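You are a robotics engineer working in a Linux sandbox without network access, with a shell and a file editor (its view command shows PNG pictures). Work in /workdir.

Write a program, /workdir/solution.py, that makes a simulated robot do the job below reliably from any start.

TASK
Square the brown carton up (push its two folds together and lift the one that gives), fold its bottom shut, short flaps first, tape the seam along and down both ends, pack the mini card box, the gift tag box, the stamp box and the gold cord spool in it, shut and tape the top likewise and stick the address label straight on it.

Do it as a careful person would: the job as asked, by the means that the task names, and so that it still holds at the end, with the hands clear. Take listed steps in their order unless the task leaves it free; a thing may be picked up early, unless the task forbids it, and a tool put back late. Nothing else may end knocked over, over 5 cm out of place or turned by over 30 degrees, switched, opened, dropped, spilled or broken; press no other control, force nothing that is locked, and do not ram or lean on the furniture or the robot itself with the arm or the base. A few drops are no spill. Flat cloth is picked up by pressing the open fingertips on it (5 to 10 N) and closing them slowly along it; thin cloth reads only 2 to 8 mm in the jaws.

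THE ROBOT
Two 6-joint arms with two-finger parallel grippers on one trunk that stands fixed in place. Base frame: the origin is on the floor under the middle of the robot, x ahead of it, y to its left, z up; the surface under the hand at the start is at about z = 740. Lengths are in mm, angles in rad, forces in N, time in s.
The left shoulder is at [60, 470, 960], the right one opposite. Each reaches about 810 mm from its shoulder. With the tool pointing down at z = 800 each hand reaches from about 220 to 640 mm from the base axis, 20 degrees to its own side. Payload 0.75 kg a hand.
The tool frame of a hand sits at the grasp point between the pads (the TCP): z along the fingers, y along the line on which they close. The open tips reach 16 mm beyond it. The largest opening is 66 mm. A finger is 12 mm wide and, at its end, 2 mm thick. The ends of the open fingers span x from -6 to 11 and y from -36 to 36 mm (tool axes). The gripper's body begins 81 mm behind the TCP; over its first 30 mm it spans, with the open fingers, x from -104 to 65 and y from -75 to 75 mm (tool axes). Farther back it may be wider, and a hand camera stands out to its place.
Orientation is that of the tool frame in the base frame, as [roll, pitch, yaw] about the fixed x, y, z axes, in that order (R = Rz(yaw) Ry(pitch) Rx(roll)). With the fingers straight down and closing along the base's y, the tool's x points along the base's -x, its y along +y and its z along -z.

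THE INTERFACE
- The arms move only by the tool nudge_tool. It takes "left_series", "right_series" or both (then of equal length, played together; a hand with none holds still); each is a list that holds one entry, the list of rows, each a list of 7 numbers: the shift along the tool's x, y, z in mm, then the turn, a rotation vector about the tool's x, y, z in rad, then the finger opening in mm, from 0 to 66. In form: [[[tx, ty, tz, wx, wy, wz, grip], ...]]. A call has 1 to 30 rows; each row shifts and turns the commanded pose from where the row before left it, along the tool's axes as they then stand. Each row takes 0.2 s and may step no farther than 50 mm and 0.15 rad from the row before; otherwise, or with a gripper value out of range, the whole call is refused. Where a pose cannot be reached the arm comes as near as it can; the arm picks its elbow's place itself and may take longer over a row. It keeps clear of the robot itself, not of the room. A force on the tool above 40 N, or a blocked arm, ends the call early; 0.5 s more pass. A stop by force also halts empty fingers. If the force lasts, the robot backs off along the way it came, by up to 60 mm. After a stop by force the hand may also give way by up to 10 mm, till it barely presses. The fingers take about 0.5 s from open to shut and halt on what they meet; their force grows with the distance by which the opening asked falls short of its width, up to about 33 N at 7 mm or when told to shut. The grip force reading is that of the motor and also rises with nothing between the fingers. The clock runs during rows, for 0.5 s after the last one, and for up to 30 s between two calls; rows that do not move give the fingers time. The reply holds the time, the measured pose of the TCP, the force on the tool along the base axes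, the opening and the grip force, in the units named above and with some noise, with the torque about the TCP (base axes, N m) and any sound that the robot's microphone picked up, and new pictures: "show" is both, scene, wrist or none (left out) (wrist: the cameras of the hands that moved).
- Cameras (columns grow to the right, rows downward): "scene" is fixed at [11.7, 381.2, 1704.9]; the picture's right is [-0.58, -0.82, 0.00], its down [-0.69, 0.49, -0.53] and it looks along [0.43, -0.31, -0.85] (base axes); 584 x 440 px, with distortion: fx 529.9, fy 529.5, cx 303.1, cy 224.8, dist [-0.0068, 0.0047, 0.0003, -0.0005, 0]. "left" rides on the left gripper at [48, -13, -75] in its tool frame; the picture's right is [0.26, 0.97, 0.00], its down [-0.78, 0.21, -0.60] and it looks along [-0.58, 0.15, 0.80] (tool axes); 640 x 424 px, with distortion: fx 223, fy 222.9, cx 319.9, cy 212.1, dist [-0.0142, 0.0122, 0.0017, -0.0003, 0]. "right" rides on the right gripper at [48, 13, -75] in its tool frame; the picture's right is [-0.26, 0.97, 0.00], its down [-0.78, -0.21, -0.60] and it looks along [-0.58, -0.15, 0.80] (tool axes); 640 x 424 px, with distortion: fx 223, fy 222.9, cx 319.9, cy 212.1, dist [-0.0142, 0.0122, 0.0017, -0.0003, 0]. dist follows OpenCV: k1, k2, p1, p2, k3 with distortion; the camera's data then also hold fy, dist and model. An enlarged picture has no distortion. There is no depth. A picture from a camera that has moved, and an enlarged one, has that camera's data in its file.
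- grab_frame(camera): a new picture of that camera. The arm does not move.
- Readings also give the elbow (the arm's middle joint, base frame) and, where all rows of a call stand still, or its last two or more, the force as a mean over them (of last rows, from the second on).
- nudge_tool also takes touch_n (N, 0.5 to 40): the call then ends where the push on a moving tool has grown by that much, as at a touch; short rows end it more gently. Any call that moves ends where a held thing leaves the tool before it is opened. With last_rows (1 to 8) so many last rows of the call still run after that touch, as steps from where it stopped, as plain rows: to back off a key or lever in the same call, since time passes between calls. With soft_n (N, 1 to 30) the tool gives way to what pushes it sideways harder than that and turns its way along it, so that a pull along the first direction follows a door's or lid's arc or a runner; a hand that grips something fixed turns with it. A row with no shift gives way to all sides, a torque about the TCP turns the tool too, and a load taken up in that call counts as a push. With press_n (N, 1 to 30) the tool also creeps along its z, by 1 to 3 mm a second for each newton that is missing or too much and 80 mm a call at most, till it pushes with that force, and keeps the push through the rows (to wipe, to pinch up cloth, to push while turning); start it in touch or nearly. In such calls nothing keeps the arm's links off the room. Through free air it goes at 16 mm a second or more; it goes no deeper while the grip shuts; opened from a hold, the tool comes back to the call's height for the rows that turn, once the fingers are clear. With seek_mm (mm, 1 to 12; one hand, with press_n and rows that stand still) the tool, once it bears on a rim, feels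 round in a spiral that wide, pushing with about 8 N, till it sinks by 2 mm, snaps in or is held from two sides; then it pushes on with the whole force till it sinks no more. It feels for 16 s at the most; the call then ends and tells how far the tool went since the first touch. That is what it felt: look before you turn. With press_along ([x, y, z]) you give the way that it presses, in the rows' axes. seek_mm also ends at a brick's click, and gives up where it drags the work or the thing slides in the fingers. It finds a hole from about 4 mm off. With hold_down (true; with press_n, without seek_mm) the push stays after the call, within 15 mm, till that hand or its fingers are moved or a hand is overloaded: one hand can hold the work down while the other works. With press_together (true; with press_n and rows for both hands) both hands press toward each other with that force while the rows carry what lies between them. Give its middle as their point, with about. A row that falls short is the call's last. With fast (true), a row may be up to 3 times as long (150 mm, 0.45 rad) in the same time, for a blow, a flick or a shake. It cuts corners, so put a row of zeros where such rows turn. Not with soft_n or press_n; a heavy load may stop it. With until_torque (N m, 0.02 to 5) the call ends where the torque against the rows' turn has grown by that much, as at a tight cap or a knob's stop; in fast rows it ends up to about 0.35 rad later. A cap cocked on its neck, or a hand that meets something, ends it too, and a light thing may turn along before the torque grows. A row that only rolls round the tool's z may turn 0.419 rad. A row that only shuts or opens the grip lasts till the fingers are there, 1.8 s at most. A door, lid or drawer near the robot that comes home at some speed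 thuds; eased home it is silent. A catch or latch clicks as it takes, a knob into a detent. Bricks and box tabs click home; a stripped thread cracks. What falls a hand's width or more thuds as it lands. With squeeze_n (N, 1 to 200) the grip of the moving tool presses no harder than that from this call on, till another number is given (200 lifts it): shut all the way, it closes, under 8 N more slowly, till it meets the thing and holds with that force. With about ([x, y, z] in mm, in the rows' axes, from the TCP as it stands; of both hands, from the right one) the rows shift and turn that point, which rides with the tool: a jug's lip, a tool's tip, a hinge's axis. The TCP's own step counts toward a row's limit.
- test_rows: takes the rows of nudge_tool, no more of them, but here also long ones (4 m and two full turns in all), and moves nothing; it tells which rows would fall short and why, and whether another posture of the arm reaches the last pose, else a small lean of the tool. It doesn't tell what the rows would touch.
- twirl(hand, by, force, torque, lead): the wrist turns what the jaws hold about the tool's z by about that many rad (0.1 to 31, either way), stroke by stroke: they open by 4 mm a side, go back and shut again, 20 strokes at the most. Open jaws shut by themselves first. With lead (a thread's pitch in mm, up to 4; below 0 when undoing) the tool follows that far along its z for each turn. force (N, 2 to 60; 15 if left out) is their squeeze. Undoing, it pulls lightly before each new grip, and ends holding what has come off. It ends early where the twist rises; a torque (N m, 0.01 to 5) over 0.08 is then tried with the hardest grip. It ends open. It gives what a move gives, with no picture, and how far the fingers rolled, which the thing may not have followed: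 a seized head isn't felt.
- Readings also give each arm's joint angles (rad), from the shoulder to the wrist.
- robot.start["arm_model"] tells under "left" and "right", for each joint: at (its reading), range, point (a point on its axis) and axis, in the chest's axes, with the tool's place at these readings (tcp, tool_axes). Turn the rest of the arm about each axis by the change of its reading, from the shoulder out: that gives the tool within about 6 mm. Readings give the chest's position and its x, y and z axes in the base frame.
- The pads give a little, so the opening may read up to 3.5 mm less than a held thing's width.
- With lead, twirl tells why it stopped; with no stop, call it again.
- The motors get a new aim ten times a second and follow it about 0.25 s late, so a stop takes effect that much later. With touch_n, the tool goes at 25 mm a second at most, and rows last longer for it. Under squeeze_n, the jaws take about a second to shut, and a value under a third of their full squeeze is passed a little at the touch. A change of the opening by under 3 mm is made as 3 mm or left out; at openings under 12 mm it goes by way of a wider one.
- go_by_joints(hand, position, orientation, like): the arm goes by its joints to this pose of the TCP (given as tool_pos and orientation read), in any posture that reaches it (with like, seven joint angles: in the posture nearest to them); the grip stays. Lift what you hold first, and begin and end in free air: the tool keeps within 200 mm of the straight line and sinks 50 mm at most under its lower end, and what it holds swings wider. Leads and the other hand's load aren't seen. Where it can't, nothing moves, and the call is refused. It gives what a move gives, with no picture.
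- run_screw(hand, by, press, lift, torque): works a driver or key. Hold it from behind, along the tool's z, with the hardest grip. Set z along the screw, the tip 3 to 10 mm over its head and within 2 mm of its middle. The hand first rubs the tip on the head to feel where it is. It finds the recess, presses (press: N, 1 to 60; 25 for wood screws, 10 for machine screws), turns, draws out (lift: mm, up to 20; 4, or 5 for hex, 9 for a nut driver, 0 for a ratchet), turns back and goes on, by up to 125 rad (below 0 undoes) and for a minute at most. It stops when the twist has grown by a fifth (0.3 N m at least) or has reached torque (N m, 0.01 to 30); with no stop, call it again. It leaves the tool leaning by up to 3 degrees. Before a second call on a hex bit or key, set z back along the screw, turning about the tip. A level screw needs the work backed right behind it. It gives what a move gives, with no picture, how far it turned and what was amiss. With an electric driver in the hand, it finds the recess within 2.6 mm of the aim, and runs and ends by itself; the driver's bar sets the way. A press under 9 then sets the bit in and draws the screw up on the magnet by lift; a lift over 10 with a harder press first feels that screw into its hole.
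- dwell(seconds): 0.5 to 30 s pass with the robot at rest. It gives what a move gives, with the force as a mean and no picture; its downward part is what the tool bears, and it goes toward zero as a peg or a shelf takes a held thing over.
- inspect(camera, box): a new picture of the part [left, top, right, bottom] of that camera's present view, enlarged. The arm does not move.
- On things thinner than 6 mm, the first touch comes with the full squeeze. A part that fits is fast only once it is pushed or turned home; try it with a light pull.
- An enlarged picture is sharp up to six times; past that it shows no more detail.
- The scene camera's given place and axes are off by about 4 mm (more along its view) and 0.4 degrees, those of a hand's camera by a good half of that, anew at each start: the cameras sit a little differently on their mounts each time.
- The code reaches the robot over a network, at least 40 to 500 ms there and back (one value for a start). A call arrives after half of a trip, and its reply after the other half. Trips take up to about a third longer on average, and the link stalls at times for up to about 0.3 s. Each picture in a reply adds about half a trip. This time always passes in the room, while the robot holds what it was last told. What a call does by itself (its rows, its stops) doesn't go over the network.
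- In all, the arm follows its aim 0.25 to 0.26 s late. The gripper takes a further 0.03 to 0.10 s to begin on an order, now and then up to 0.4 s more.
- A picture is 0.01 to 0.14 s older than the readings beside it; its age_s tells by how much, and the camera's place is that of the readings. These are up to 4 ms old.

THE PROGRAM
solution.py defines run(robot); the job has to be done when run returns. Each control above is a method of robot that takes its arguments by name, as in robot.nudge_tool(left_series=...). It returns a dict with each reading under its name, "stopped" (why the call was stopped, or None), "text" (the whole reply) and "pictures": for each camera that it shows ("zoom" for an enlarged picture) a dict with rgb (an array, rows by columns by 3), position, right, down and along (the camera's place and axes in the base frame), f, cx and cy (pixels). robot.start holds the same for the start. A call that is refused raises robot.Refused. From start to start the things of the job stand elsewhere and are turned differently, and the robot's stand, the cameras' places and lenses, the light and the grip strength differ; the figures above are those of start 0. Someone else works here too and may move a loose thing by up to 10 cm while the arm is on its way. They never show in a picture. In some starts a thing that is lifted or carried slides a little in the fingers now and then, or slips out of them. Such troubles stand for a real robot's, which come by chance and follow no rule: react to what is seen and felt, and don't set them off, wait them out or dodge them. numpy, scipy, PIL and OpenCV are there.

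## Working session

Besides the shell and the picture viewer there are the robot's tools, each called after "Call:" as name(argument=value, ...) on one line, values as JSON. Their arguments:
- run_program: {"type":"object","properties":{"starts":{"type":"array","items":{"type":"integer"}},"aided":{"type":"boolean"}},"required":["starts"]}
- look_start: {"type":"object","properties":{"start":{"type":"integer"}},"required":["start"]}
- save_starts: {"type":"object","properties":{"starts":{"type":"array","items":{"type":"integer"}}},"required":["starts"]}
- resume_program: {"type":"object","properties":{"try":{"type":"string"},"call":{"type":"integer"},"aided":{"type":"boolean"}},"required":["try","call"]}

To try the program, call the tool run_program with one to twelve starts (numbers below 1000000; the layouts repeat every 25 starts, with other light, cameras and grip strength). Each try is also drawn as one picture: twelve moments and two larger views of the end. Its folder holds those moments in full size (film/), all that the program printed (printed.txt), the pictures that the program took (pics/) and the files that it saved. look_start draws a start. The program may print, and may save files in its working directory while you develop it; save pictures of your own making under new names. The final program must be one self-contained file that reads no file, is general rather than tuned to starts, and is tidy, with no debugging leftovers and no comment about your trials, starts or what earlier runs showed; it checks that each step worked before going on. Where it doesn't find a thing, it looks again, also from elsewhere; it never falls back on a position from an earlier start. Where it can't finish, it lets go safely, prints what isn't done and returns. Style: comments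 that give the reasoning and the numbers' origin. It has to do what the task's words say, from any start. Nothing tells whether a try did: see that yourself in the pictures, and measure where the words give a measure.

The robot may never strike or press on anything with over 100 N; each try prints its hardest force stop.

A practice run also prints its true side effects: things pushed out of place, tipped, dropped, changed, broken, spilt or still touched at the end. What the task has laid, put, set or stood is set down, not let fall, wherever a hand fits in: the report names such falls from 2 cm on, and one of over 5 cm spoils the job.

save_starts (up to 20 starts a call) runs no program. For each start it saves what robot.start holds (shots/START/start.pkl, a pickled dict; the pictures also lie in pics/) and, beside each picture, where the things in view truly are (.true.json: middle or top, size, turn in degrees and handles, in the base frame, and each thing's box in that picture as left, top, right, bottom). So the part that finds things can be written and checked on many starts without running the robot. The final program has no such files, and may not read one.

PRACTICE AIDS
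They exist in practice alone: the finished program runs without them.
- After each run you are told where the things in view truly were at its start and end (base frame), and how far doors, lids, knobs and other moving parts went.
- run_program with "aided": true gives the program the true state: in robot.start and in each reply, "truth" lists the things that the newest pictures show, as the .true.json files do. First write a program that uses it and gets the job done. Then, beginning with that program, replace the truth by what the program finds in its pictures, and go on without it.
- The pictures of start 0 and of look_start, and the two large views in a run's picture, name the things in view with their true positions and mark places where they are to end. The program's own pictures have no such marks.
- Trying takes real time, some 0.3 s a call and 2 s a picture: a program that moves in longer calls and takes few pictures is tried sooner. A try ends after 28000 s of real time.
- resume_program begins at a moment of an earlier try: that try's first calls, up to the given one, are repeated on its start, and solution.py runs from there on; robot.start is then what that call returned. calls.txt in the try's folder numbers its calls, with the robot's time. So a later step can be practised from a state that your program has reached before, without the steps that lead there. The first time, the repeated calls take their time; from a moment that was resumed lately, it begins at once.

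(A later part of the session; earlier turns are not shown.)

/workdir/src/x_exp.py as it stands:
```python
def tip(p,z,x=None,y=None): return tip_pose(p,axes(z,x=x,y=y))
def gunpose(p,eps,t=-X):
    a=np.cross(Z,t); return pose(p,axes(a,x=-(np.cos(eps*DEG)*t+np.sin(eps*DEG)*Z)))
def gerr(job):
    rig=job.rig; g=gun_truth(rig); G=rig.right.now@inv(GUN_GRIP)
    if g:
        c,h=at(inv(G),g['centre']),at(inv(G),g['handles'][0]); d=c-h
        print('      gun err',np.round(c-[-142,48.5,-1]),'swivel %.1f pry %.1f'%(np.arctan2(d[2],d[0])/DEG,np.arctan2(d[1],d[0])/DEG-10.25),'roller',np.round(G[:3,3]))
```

```bash
cd /workdir && ls && wc -l src/* && cat b.sh
```

```text
b.sh
build.py
calfit.py
calmod.py
design.py
dry.py
dv.py
fake.py
mont.py
off.py
pics
runs
sagfit.py
sagfit2.py
shots
solution.py
src
start0
t1.py
t2.py
t3.py
v
  105 src/a_geom.py
   89 src/b_kin.py
  251 src/c_rig.py
  165 src/d_cal.py
  167 src/e_plan.py
   92 src/f_things.py
  347 src/h_job.py
   34 src/x_cal.py
   74 src/x_dev.py
    8 src/x_exp.py
   27 src/x_main.py
   32 src/x_sag.py
   63 src/x_truth.py
 1454 total
python3 build.py a_geom.py b_kin.py c_rig.py d_cal.py e_plan.py f_things.py h_job.py x_dev.py x_truth.py x_exp.py x_main.py
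```

```bash
cd /workdir && cat src/a_geom.py src/b_kin.py src/c_rig.py
```

```text
import cv2
import numpy as np
from scipy import ndimage
from scipy.optimize import least_squares
from scipy.spatial.distance import cdist
from scipy.spatial.transform import Rotation

# ---------------------------------------------------------------------------
# Geometry. A pose is a 4 x 4 matrix in the base frame; lengths are in mm.
# ---------------------------------------------------------------------------
X, Y, Z = np.eye(3)
DEG = np.pi / 180
HANDS = ("left", "right")


class Trouble(Exception):
    """A step that could not be done."""


def unit(v):
    v = np.asarray(v, float)
    return v / np.linalg.norm(v)


def rot(v):
    """Matrix of a rotation vector."""
    return cv2.Rodrigues(np.asarray(v, float).reshape(3, 1))[0]


def rotvec(R):
    return Rotation.from_matrix(R).as_rotvec()


def pose(p=(0, 0, 0), R=None):
    T = np.eye(4)
    T[:3, 3] = p
    if R is not None:
        T[:3, :3] = R
    return T


def inv(T):
    return pose(-T[:3, :3].T @ T[:3, 3], T[:3, :3].T)


def at(T, P):
    """Points given in the frame T, in the frame that T is given in."""
    return np.asarray(P, float) @ T[:3, :3].T + T[:3, 3]


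def shifted(T, d):
    return pose(d) @ T


def turn_about(point, v):
    R = rot(v)
    return pose(np.asarray(point, float) - R @ point, R)


def axes(z, x=None, y=None):
    """Rotation with this z axis and with x (or y) as near as can be to the given way."""
    z = unit(z)
    if x is not None:
        x = unit(np.asarray(x, float) - z * (z @ x))
        return np.column_stack([x, np.cross(z, x), z])
    y = unit(np.asarray(y, float) - z * (z @ y))
    return np.column_stack([np.cross(y, z), y, z])


def blend(A, B, s):
    R = A[:3, :3] @ rot(s * rotvec(A[:3, :3].T @ B[:3, :3]))
    return pose(A[:3, 3] + s * (B[:3, 3] - A[:3, 3]), R)


def gap(A, B):
    """Distance and angle between two poses."""
    return np.linalg.norm(A[:3, 3] - B[:3, 3]), np.linalg.norm(rotvec(A[:3, :3].T @ B[:3, :3]))


def wrap(a):
    return (a + np.pi) % (2 * np.pi) - np.pi


def heading(v):
    return np.arctan2(v[1], v[0])


def level(angle):
    return np.array([np.cos(angle), np.sin(angle), 0.0])


def rx(a):
    c, s = np.cos(a), np.sin(a)
    return np.array([[1, 0, 0], [0, c, -s], [0, s, c]])


def ry(a):
    c, s = np.cos(a), np.sin(a)
    return np.array([[c, 0, s], [0, 1, 0], [-s, 0, c]])


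def rz(a):
    c, s = np.cos(a), np.sin(a)
    return np.array([[c, -s, 0], [s, c, 0], [0, 0, 1]])


class Chain:
    """One arm: waist, shoulder, elbow and a wrist whose three axes meet in a point.

    Its angles are those of the readings without the unused third one; waist, forearm roll and
    tool roll are signed so that the same formulas serve both arms.
    """

    def __init__(self, model, chest):
        used = [0, 1, 3, 4, 5, 6]
        point = np.array(model["point"])[used] + chest
        self.side = 1 if point[0][1] > 0 else -1
        self.sign = np.array([-self.side, 1, 1, -self.side, 1, -self.side])
        self.limit = np.sort(np.array(model["range"])[used] * self.sign[:, None], axis=1)
        self.shoulder = point[1]
        upper = point[2] - point[1]
        self.upper = np.linalg.norm(upper)
        self.fore = np.linalg.norm(point[4] - point[2])
        self.hand = np.linalg.norm(np.array(model["tcp"]) + chest - point[4])
        q = self.angles(model["at"])
        self.crook = np.arctan2(upper @ level(q[0]), upper[2]) - q[1]

    def angles(self, reading):
        return np.array(reading)[[0, 1, 3, 4, 5, 6]] * self.sign

    def reading(self, q):
        return np.insert(q * self.sign, 2, 0.0).tolist()

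    def links(self, q):
        """Elbow, wrist, the six joint axes and the tool's pose."""
        R0 = rz(q[0])
        elbow = self.shoulder + self.upper * (R0 @ ry(q[1] + self.crook)[:, 2])
        R2 = R0 @ ry(q[1] + q[2])
        wrist = elbow + self.fore * R2[:, 2]
        R4 = R2 @ rz(q[3]) @ ry(q[4])
        R = R4 @ rz(q[5])
        joint_axes = np.array([Z, R0[:, 1], R0[:, 1], R2[:, 2], R4[:, 1], R[:, 2]])
        return elbow, wrist, joint_axes, pose(wrist + self.hand * R[:, 2], R)

    def forward(self, q):
        return self.links(q)[3]

    def jacobian(self, q):
        elbow, wrist, a, T = self.links(q)
        arms = T[:3, 3] - np.array([self.shoulder, self.shoulder, elbow, wrist, wrist, wrist])
        return np.vstack([np.cross(a, arms).T, a.T])

    def inverse(self, T, near=None, flip=None):
        """Angles for a tool pose (elbow up); a pose out of reach gives the stretched arm.

        Of the two wrist postures it takes the one nearer to `near`, or the one named by `flip`.
        """
        w = T[:3, 3] - self.hand * T[:3, 2] - self.shoulder
        waist = np.arctan2(w[1], w[0])
        d = np.linalg.norm(w)
        bend = np.arccos(np.clip((d * d - self.upper ** 2 - self.fore ** 2) / (2 * self.upper * self.fore), -1, 1))
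        lean = np.arctan2(np.hypot(w[0], w[1]), w[2]) - np.arctan2(
            self.fore * np.sin(bend), self.upper + self.fore * np.cos(bend))
        M = (rz(waist) @ ry(lean + bend)).T @ T[:3, :3]
        found = []
        for s in ((1, -1) if flip is None else (-1,) if flip else (1,)):
            q = np.array([waist, lean - self.crook, bend + self.crook, np.arctan2(s * M[1, 2], s * M[0, 2]),
                          s * np.arccos(np.clip(M[2, 2], -1, 1)), np.arctan2(s * M[2, 1], -s * M[2, 0])])
            if near is not None:
                q[[3, 5]] = near[[3, 5]] + wrap(q[[3, 5]] - near[[3, 5]])
            found.append(q)
        return found[0] if near is None else min(found, key=lambda q: np.abs(q - near).sum())

    def weight(self, q, load=None):
        """Torque of gravity about each joint (N m); load is (kg, point in the tool frame)."""
        elbow, wrist, a, T = self.links(q)
        s = self.shoulder
        # Masses (kg) of an arm of this build, each with the last joint that carries it.
        parts = [(0.8, s + 0.7 * (elbow - s), 1), (0.8, elbow + 0.35 * (wrist - elbow), 2),
                 (0.3, elbow + 0.85 * (wrist - elbow), 3), (0.4, wrist + 45 * T[:3, 2], 4),
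                 (0.7, wrist + 115 * T[:3, 2] - 10 * T[:3, 0], 5)]
        if load is not None:
            parts.append((load[0], at(T, load[1]), 5))
        pivots = np.array([s, s, elbow, wrist, wrist, wrist])
        torque = np.zeros(6)
        for mass, centre, last in parts:
            d = centre - pivots[:last + 1]
            torque[:last + 1] += 9.81e-3 * mass * (d[:, 0] * a[:last + 1, 1] - d[:, 1] * a[:last + 1, 0])
        return torque

    def room(self, q):
        """How far (rad) the angles are from the nearest joint stop or from the stretched arm."""
        return min((q - self.limit[:, 0]).min(), (self.limit[:, 1] - q).min(), q[2] - self.crook - 0.05)


# ---------------------------------------------------------------------------
# Pictures and motion.
# ---------------------------------------------------------------------------
TABLE = 740.0
ROW_S = 0.2
OPEN = 66.0
# The soft joints yield to torque (rad per N m) and trail their command by their friction (rad).
JOINT_GIVE = np.array([0.13, 0.13, 0.12, 0.9, 0.7, 2.0]) * DEG
JOINT_YIELD = np.array([1.0, 0.2, 0.22, 0.9, 1.2, 4.0]) * DEG
JOINT_DRAG = np.array([0.27, 0.6, 0.48, 0.12, 0.13, 0.28]) * DEG


def camera_pose(picture):
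    u, _, vt = np.linalg.svd(np.column_stack([picture["right"], picture["down"], picture["along"]]))
    return pose(picture["position"], u @ vt)


class View:
    """A picture without distortion and the pose of its camera (x right, y down, z along)."""

    def __init__(self, picture, T, name):
        self.T, self.name = T, name
        self.f, self.centre = float(picture["f"]), np.array([picture["cx"], picture["cy"]]) - 0.5   # counted from pixel middles
        self.rgb = np.ascontiguousarray(picture["rgb"])
        if picture.get("dist") is not None:
            K = np.array([[self.f, 0, self.centre[0]], [0, picture["fy"], self.centre[1]], [0, 0, 1]])
            even = K.copy()
            even[1, 1] = self.f
            maps = cv2.initUndistortRectifyMap(K, np.array(picture["dist"], float), None, even, self.rgb.shape[1::-1], cv2.CV_32FC1)
            self.rgb = cv2.remap(self.rgb, *maps, cv2.INTER_CUBIC, borderMode=cv2.BORDER_REPLICATE)
        self.size = np.array(self.rgb.shape[1::-1])

    @property
    def eye(self):
        return self.T[:3, 3]

    def project(self, P):
        Q = (np.asarray(P, float) - self.eye) @ self.T[:3, :3]
        return self.f * Q[..., :2] / np.maximum(Q[..., 2:], 1.0) + self.centre

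    def rays(self, uv):
        xy = (np.asarray(uv, float) - self.centre) / self.f
        d = np.concatenate([xy, np.ones_like(xy[..., :1])], -1) @ self.T[:3, :3].T
        return d / np.linalg.norm(d, axis=-1, keepdims=True)

    def hit(self, uv, height):
        """Where the rays of these pixels cross a level plane."""
        d = self.rays(uv)
        return self.eye + d * ((height - self.eye[2]) / np.minimum(d[..., 2:], -1e-3))

    def holds(self, uv, margin=2):
        return ((uv >= margin) & (uv <= self.size - 1 - margin)).all(-1)


def sample(image, uv):
    """Values of an image at pixel places of any array shape."""
    flat = np.clip(uv, -9, 9999).astype(np.float32).reshape(-1, 2)
    n = len(flat)
    grid = np.concatenate([flat, np.zeros((-n % 512, 2), np.float32)]).reshape(-1, 512, 2)
    values = cv2.remap(image, grid, None, cv2.INTER_LINEAR)
    return values.reshape(-1, *image.shape[2:])[:n].reshape(uv.shape[:-1] + image.shape[2:])


class Arm:
    """What is known of one arm. `aim` is where the tool should truly be, `command` what the robot holds."""

    def __init__(self, name, start):
        self.name = name
        self.chain = Chain(start["arm_model"][name], np.array(start["chest position"]))
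        self.offset = np.zeros(6)       # true minus read joint angles, from the calibration
        self.mount = np.eye(4)          # the camera's true pose in its stated pose
        self.load = None                # mass (kg) and middle (tool frame) of what the hand holds
        self.carried = None             # balls that cover it
        self.grip = OPEN
        self.read(start)
        self.resume()

    def read(self, reply):
        key = self.name + "_"
        self.read_pose = pose(reply[key + "tool_pos"], Rotation.from_euler("xyz", reply[key + "orientation"]).as_matrix())
        self.read_q = self.chain.angles(reply[key + "joint angles"])
        self.force = np.array(reply[key + "ft_force"])
        self.width = reply[key + "gripper_width"]

    def resume(self):
        """Go on from where the arm stands, as the robot does after a stop."""
        self.aim_q = self.q
        self.command = self.read_pose
        self.drag = np.zeros(6)
        self.bias = np.zeros(6)

    @property
    def q(self):
        return self.read_q + self.offset

    @property
    def now(self):
        return self.chain.forward(self.q)

    @property
    def aim(self):
        return self.chain.forward(self.aim_q)

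    def order(self, q):
        """The pose to command so that the joints truly come to q, in spite of sag and friction."""
        self.drag = np.clip(self.drag + 4 * (q - self.aim_q), -JOINT_DRAG, JOINT_DRAG)
        self.bias = self.bias * np.exp(-np.abs(q - self.aim_q).max())
        self.aim_q = q
        return self.chain.forward(q - self.offset - JOINT_GIVE * self.chain.weight(q, self.load) + self.drag + self.bias)

    def pressing(self, T, force, point=(0, 0, 16)):
        """The aim that leaves the tool at T while this point of it pushes with the force (N, base frame)."""
        q = self.chain.inverse(T, flip=False)
        torque = self.chain.jacobian(q).T @ np.r_[force, np.cross(T[:3, :3] @ point, force)] / 1000
        return self.chain.forward(q + JOINT_YIELD * torque)

    def row(self, q):
        step = inv(self.command) @ self.order(q)
        shift, turn = step[:3, 3], rotvec(step[:3, :3])
        cut = min(1.0, 49.0 / (np.linalg.norm(shift) + 1e-9), 0.147 / (np.linalg.norm(turn) + 1e-9))
        shift, turn = np.round(shift * cut, 1), np.round(turn * cut, 3)
        self.command = self.command @ pose(shift, rot(turn))
        return shift.tolist() + turn.tolist() + [float(self.grip)]


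class Rig:
    """The robot, moved and seen in true coordinates."""

    def __init__(self, robot):
        self.robot = robot
        self.arms = {h: Arm(h, robot.start) for h in HANDS}
        self.left, self.right = self.arms["left"], self.arms["right"]
        self.lenses = {c: {k: v for k, v in p.items() if k != "rgb"} | {"size": p["rgb"].shape[1::-1]}
                       for c, p in robot.start["pictures"].items()}
        self.scene_pose = camera_pose(self.lenses["scene"])
        for h, arm in self.arms.items():
            arm.camera = inv(arm.read_pose) @ camera_pose(self.lenses[h])

    def call(self, control, **arguments):
        reply = getattr(self.robot, control)(**arguments)
        for h, arm in self.arms.items():
            if h + "_tool_pos" in reply:
                arm.read(reply)
        return reply

    def camera(self, name):
        if name == "scene":
            return self.scene_pose
        arm = self.arms[name]
        return arm.now @ arm.camera @ arm.mount

    def look(self, name, points=None, margin=1.15):
        """A picture; with points, enlarged (6 times at most) so that it just shows them."""
        T, lens = self.camera(name), self.lenses[name]
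        if points is not None:
            Q = at(inv(T), points).reshape(-1, 3)
            uv = lens["f"] * Q[:, :2] / np.maximum(Q[:, 2:], 1.0) + [lens["cx"], lens["cy"]]
            size = np.array(lens["size"], float)
            low, high = np.clip(uv.min(0), 0, size), np.clip(uv.max(0), 0, size)
            half = size / 2 * np.clip(((high - low) / size).max() * margin, 1 / 6, 1)
            if half[0] < 0.45 * size[0]:
                middle = np.clip((low + high) / 2, half, size - half)
                box = np.round(np.r_[middle - half, middle + half]).astype(int).tolist()
                return View(self.call("inspect", camera=name, box=box)["pictures"]["zoom"], T, name)
        return View(self.call("grab_frame", camera=name)["pictures"][name], T, name)

    def play(self, joints, **options):
        """Run the arms through these true joint angles, one row each. Tells whether all rows ran."""
        count = len(next(iter(joints.values())))
        for first in range(0, count, 30):
            series = {h + "_series": [[self.arms[h].row(q) for q in qs[first:first + 30]]] for h, qs in joints.items()}
            reply = self.call("nudge_tool", **series, **options)
            if reply["stopped"] or "out of reach" in reply["text"]:
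                print("stopped:", reply["stopped"] or "out of reach")
                for h in joints:
                    self.arms[h].resume()
                    self.jump(h, self.arms[h].q)
                return False
        return True

    def move(self, speed=150.0, spin=0.6, rest=0, squeeze=None, **paths):
        """Straight moves through the given poses; both hands pass their poses at the same moments."""
        paths = {h: [self.arms[h].aim] + (list(p) if isinstance(p, list) else [p]) for h, p in paths.items()}
        legs = max(len(p) for p in paths.values())
        paths = {h: p + p[-1:] * (legs - len(p)) for h, p in paths.items()}
        steps = np.array([[gap(a, b) for a, b in zip(p, p[1:])] for p in paths.values()]).max(0)
        clock = np.r_[0, np.cumsum(np.maximum((steps / [speed, spin]).max(1), 1e-3))]
        # Every corner of a long leg gets a row of its own; short legs are run through.
        marks = [0.0]
        for a, b in zip(clock, clock[1:]):
            if b - marks[-1] > 0.6 * ROW_S or b == clock[-1]:
                marks += np.linspace(marks[-1], b, int(np.ceil((b - marks[-1]) / ROW_S - 0.05)) + 1 or 2)[1:].tolist() or [b]
        joints = {}
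        for h, path in paths.items():
            chain, q, joints[h] = self.arms[h].chain, self.arms[h].aim_q, []
            for t in marks[1:] + marks[-1:] * rest:
                k = min(np.searchsorted(clock, t - 1e-9) - 1, legs - 2)
                q = chain.inverse(blend(path[k], path[k + 1], (t - clock[k]) / (clock[k + 1] - clock[k])), q)
                joints[h].append(q)
        return self.play(joints, **({} if squeeze is None else {"squeeze_n": squeeze}))

    def rows_of(self, pace=0.45, **ways):
        """Postures, one a row, that take the arms through these true joint angles and end together."""
        joints = {}
        for h, way in ways.items():
            arm, joints[h] = self.arms[h], []
            for a, b in zip([arm.aim_q] + way, way):
                poses = [arm.chain.forward(k) for k in np.linspace(a, b, 9)]
                far, turn = np.array([gap(*pair) for pair in zip(poses, poses[1:])]).max(0) * 8
                count = max(np.abs(b - a).max() / (2 * pace * ROW_S), far / (100 * pace), turn / (0.3 * pace))
                joints[h] += list(np.linspace(a, b, int(count) + 3)[1:])
        count = max(len(qs) for qs in joints.values()) + 1
        return {h: qs + qs[-1:] * (count - len(qs)) for h, qs in joints.items()}

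    def jump(self, hand, q):
        """Let the robot plan the way to these true joint angles; this may change the wrist posture."""
        arm = self.arms[hand]
        arm.bias = np.zeros(6)
        T = arm.order(q)
        try:
            reply = self.call("go_by_joints", hand=hand, position=T[:3, 3].tolist(), like=arm.chain.reading(q - arm.offset),
                              orientation=Rotation.from_matrix(T[:3, :3]).as_euler("xyz").tolist())
        except self.robot.Refused as refusal:
            reply = {"stopped": str(refusal)}
        if reply["stopped"]:
            print("stopped:", reply["stopped"])
            arm.resume()
            return False
        arm.command = T
        arm.aim_q = arm.chain.inverse(arm.aim, arm.q)
        return True

    def settle(self, *hands, tolerance=1.2, tries=3):
        """In free air, trim the commands till the tools stand at their aims."""
        for _ in range(tries):
            late = [self.arms[h] for h in hands if gap(self.arms[h].now, self.arms[h].aim) @ np.array([1, 100]) > tolerance + 0.5]
            if not late:
                return
            for arm in late:
                error = arm.aim_q - arm.q
                error[np.abs(error) < 0.0012] = 0
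                arm.bias = arm.bias + 0.8 * error
                arm.drag = np.where(error == 0, arm.drag, np.sign(error) * JOINT_DRAG)
            self.play({arm.name: [arm.aim_q] * 3 for arm in late})

    def fingers(self, squeeze=None, rows=4, **widths):
        for h, width in widths.items():
            self.arms[h].grip = width
        self.play({h: [self.arms[h].aim_q] * rows for h in widths}, **({} if squeeze is None else {"squeeze_n": squeeze}))
```

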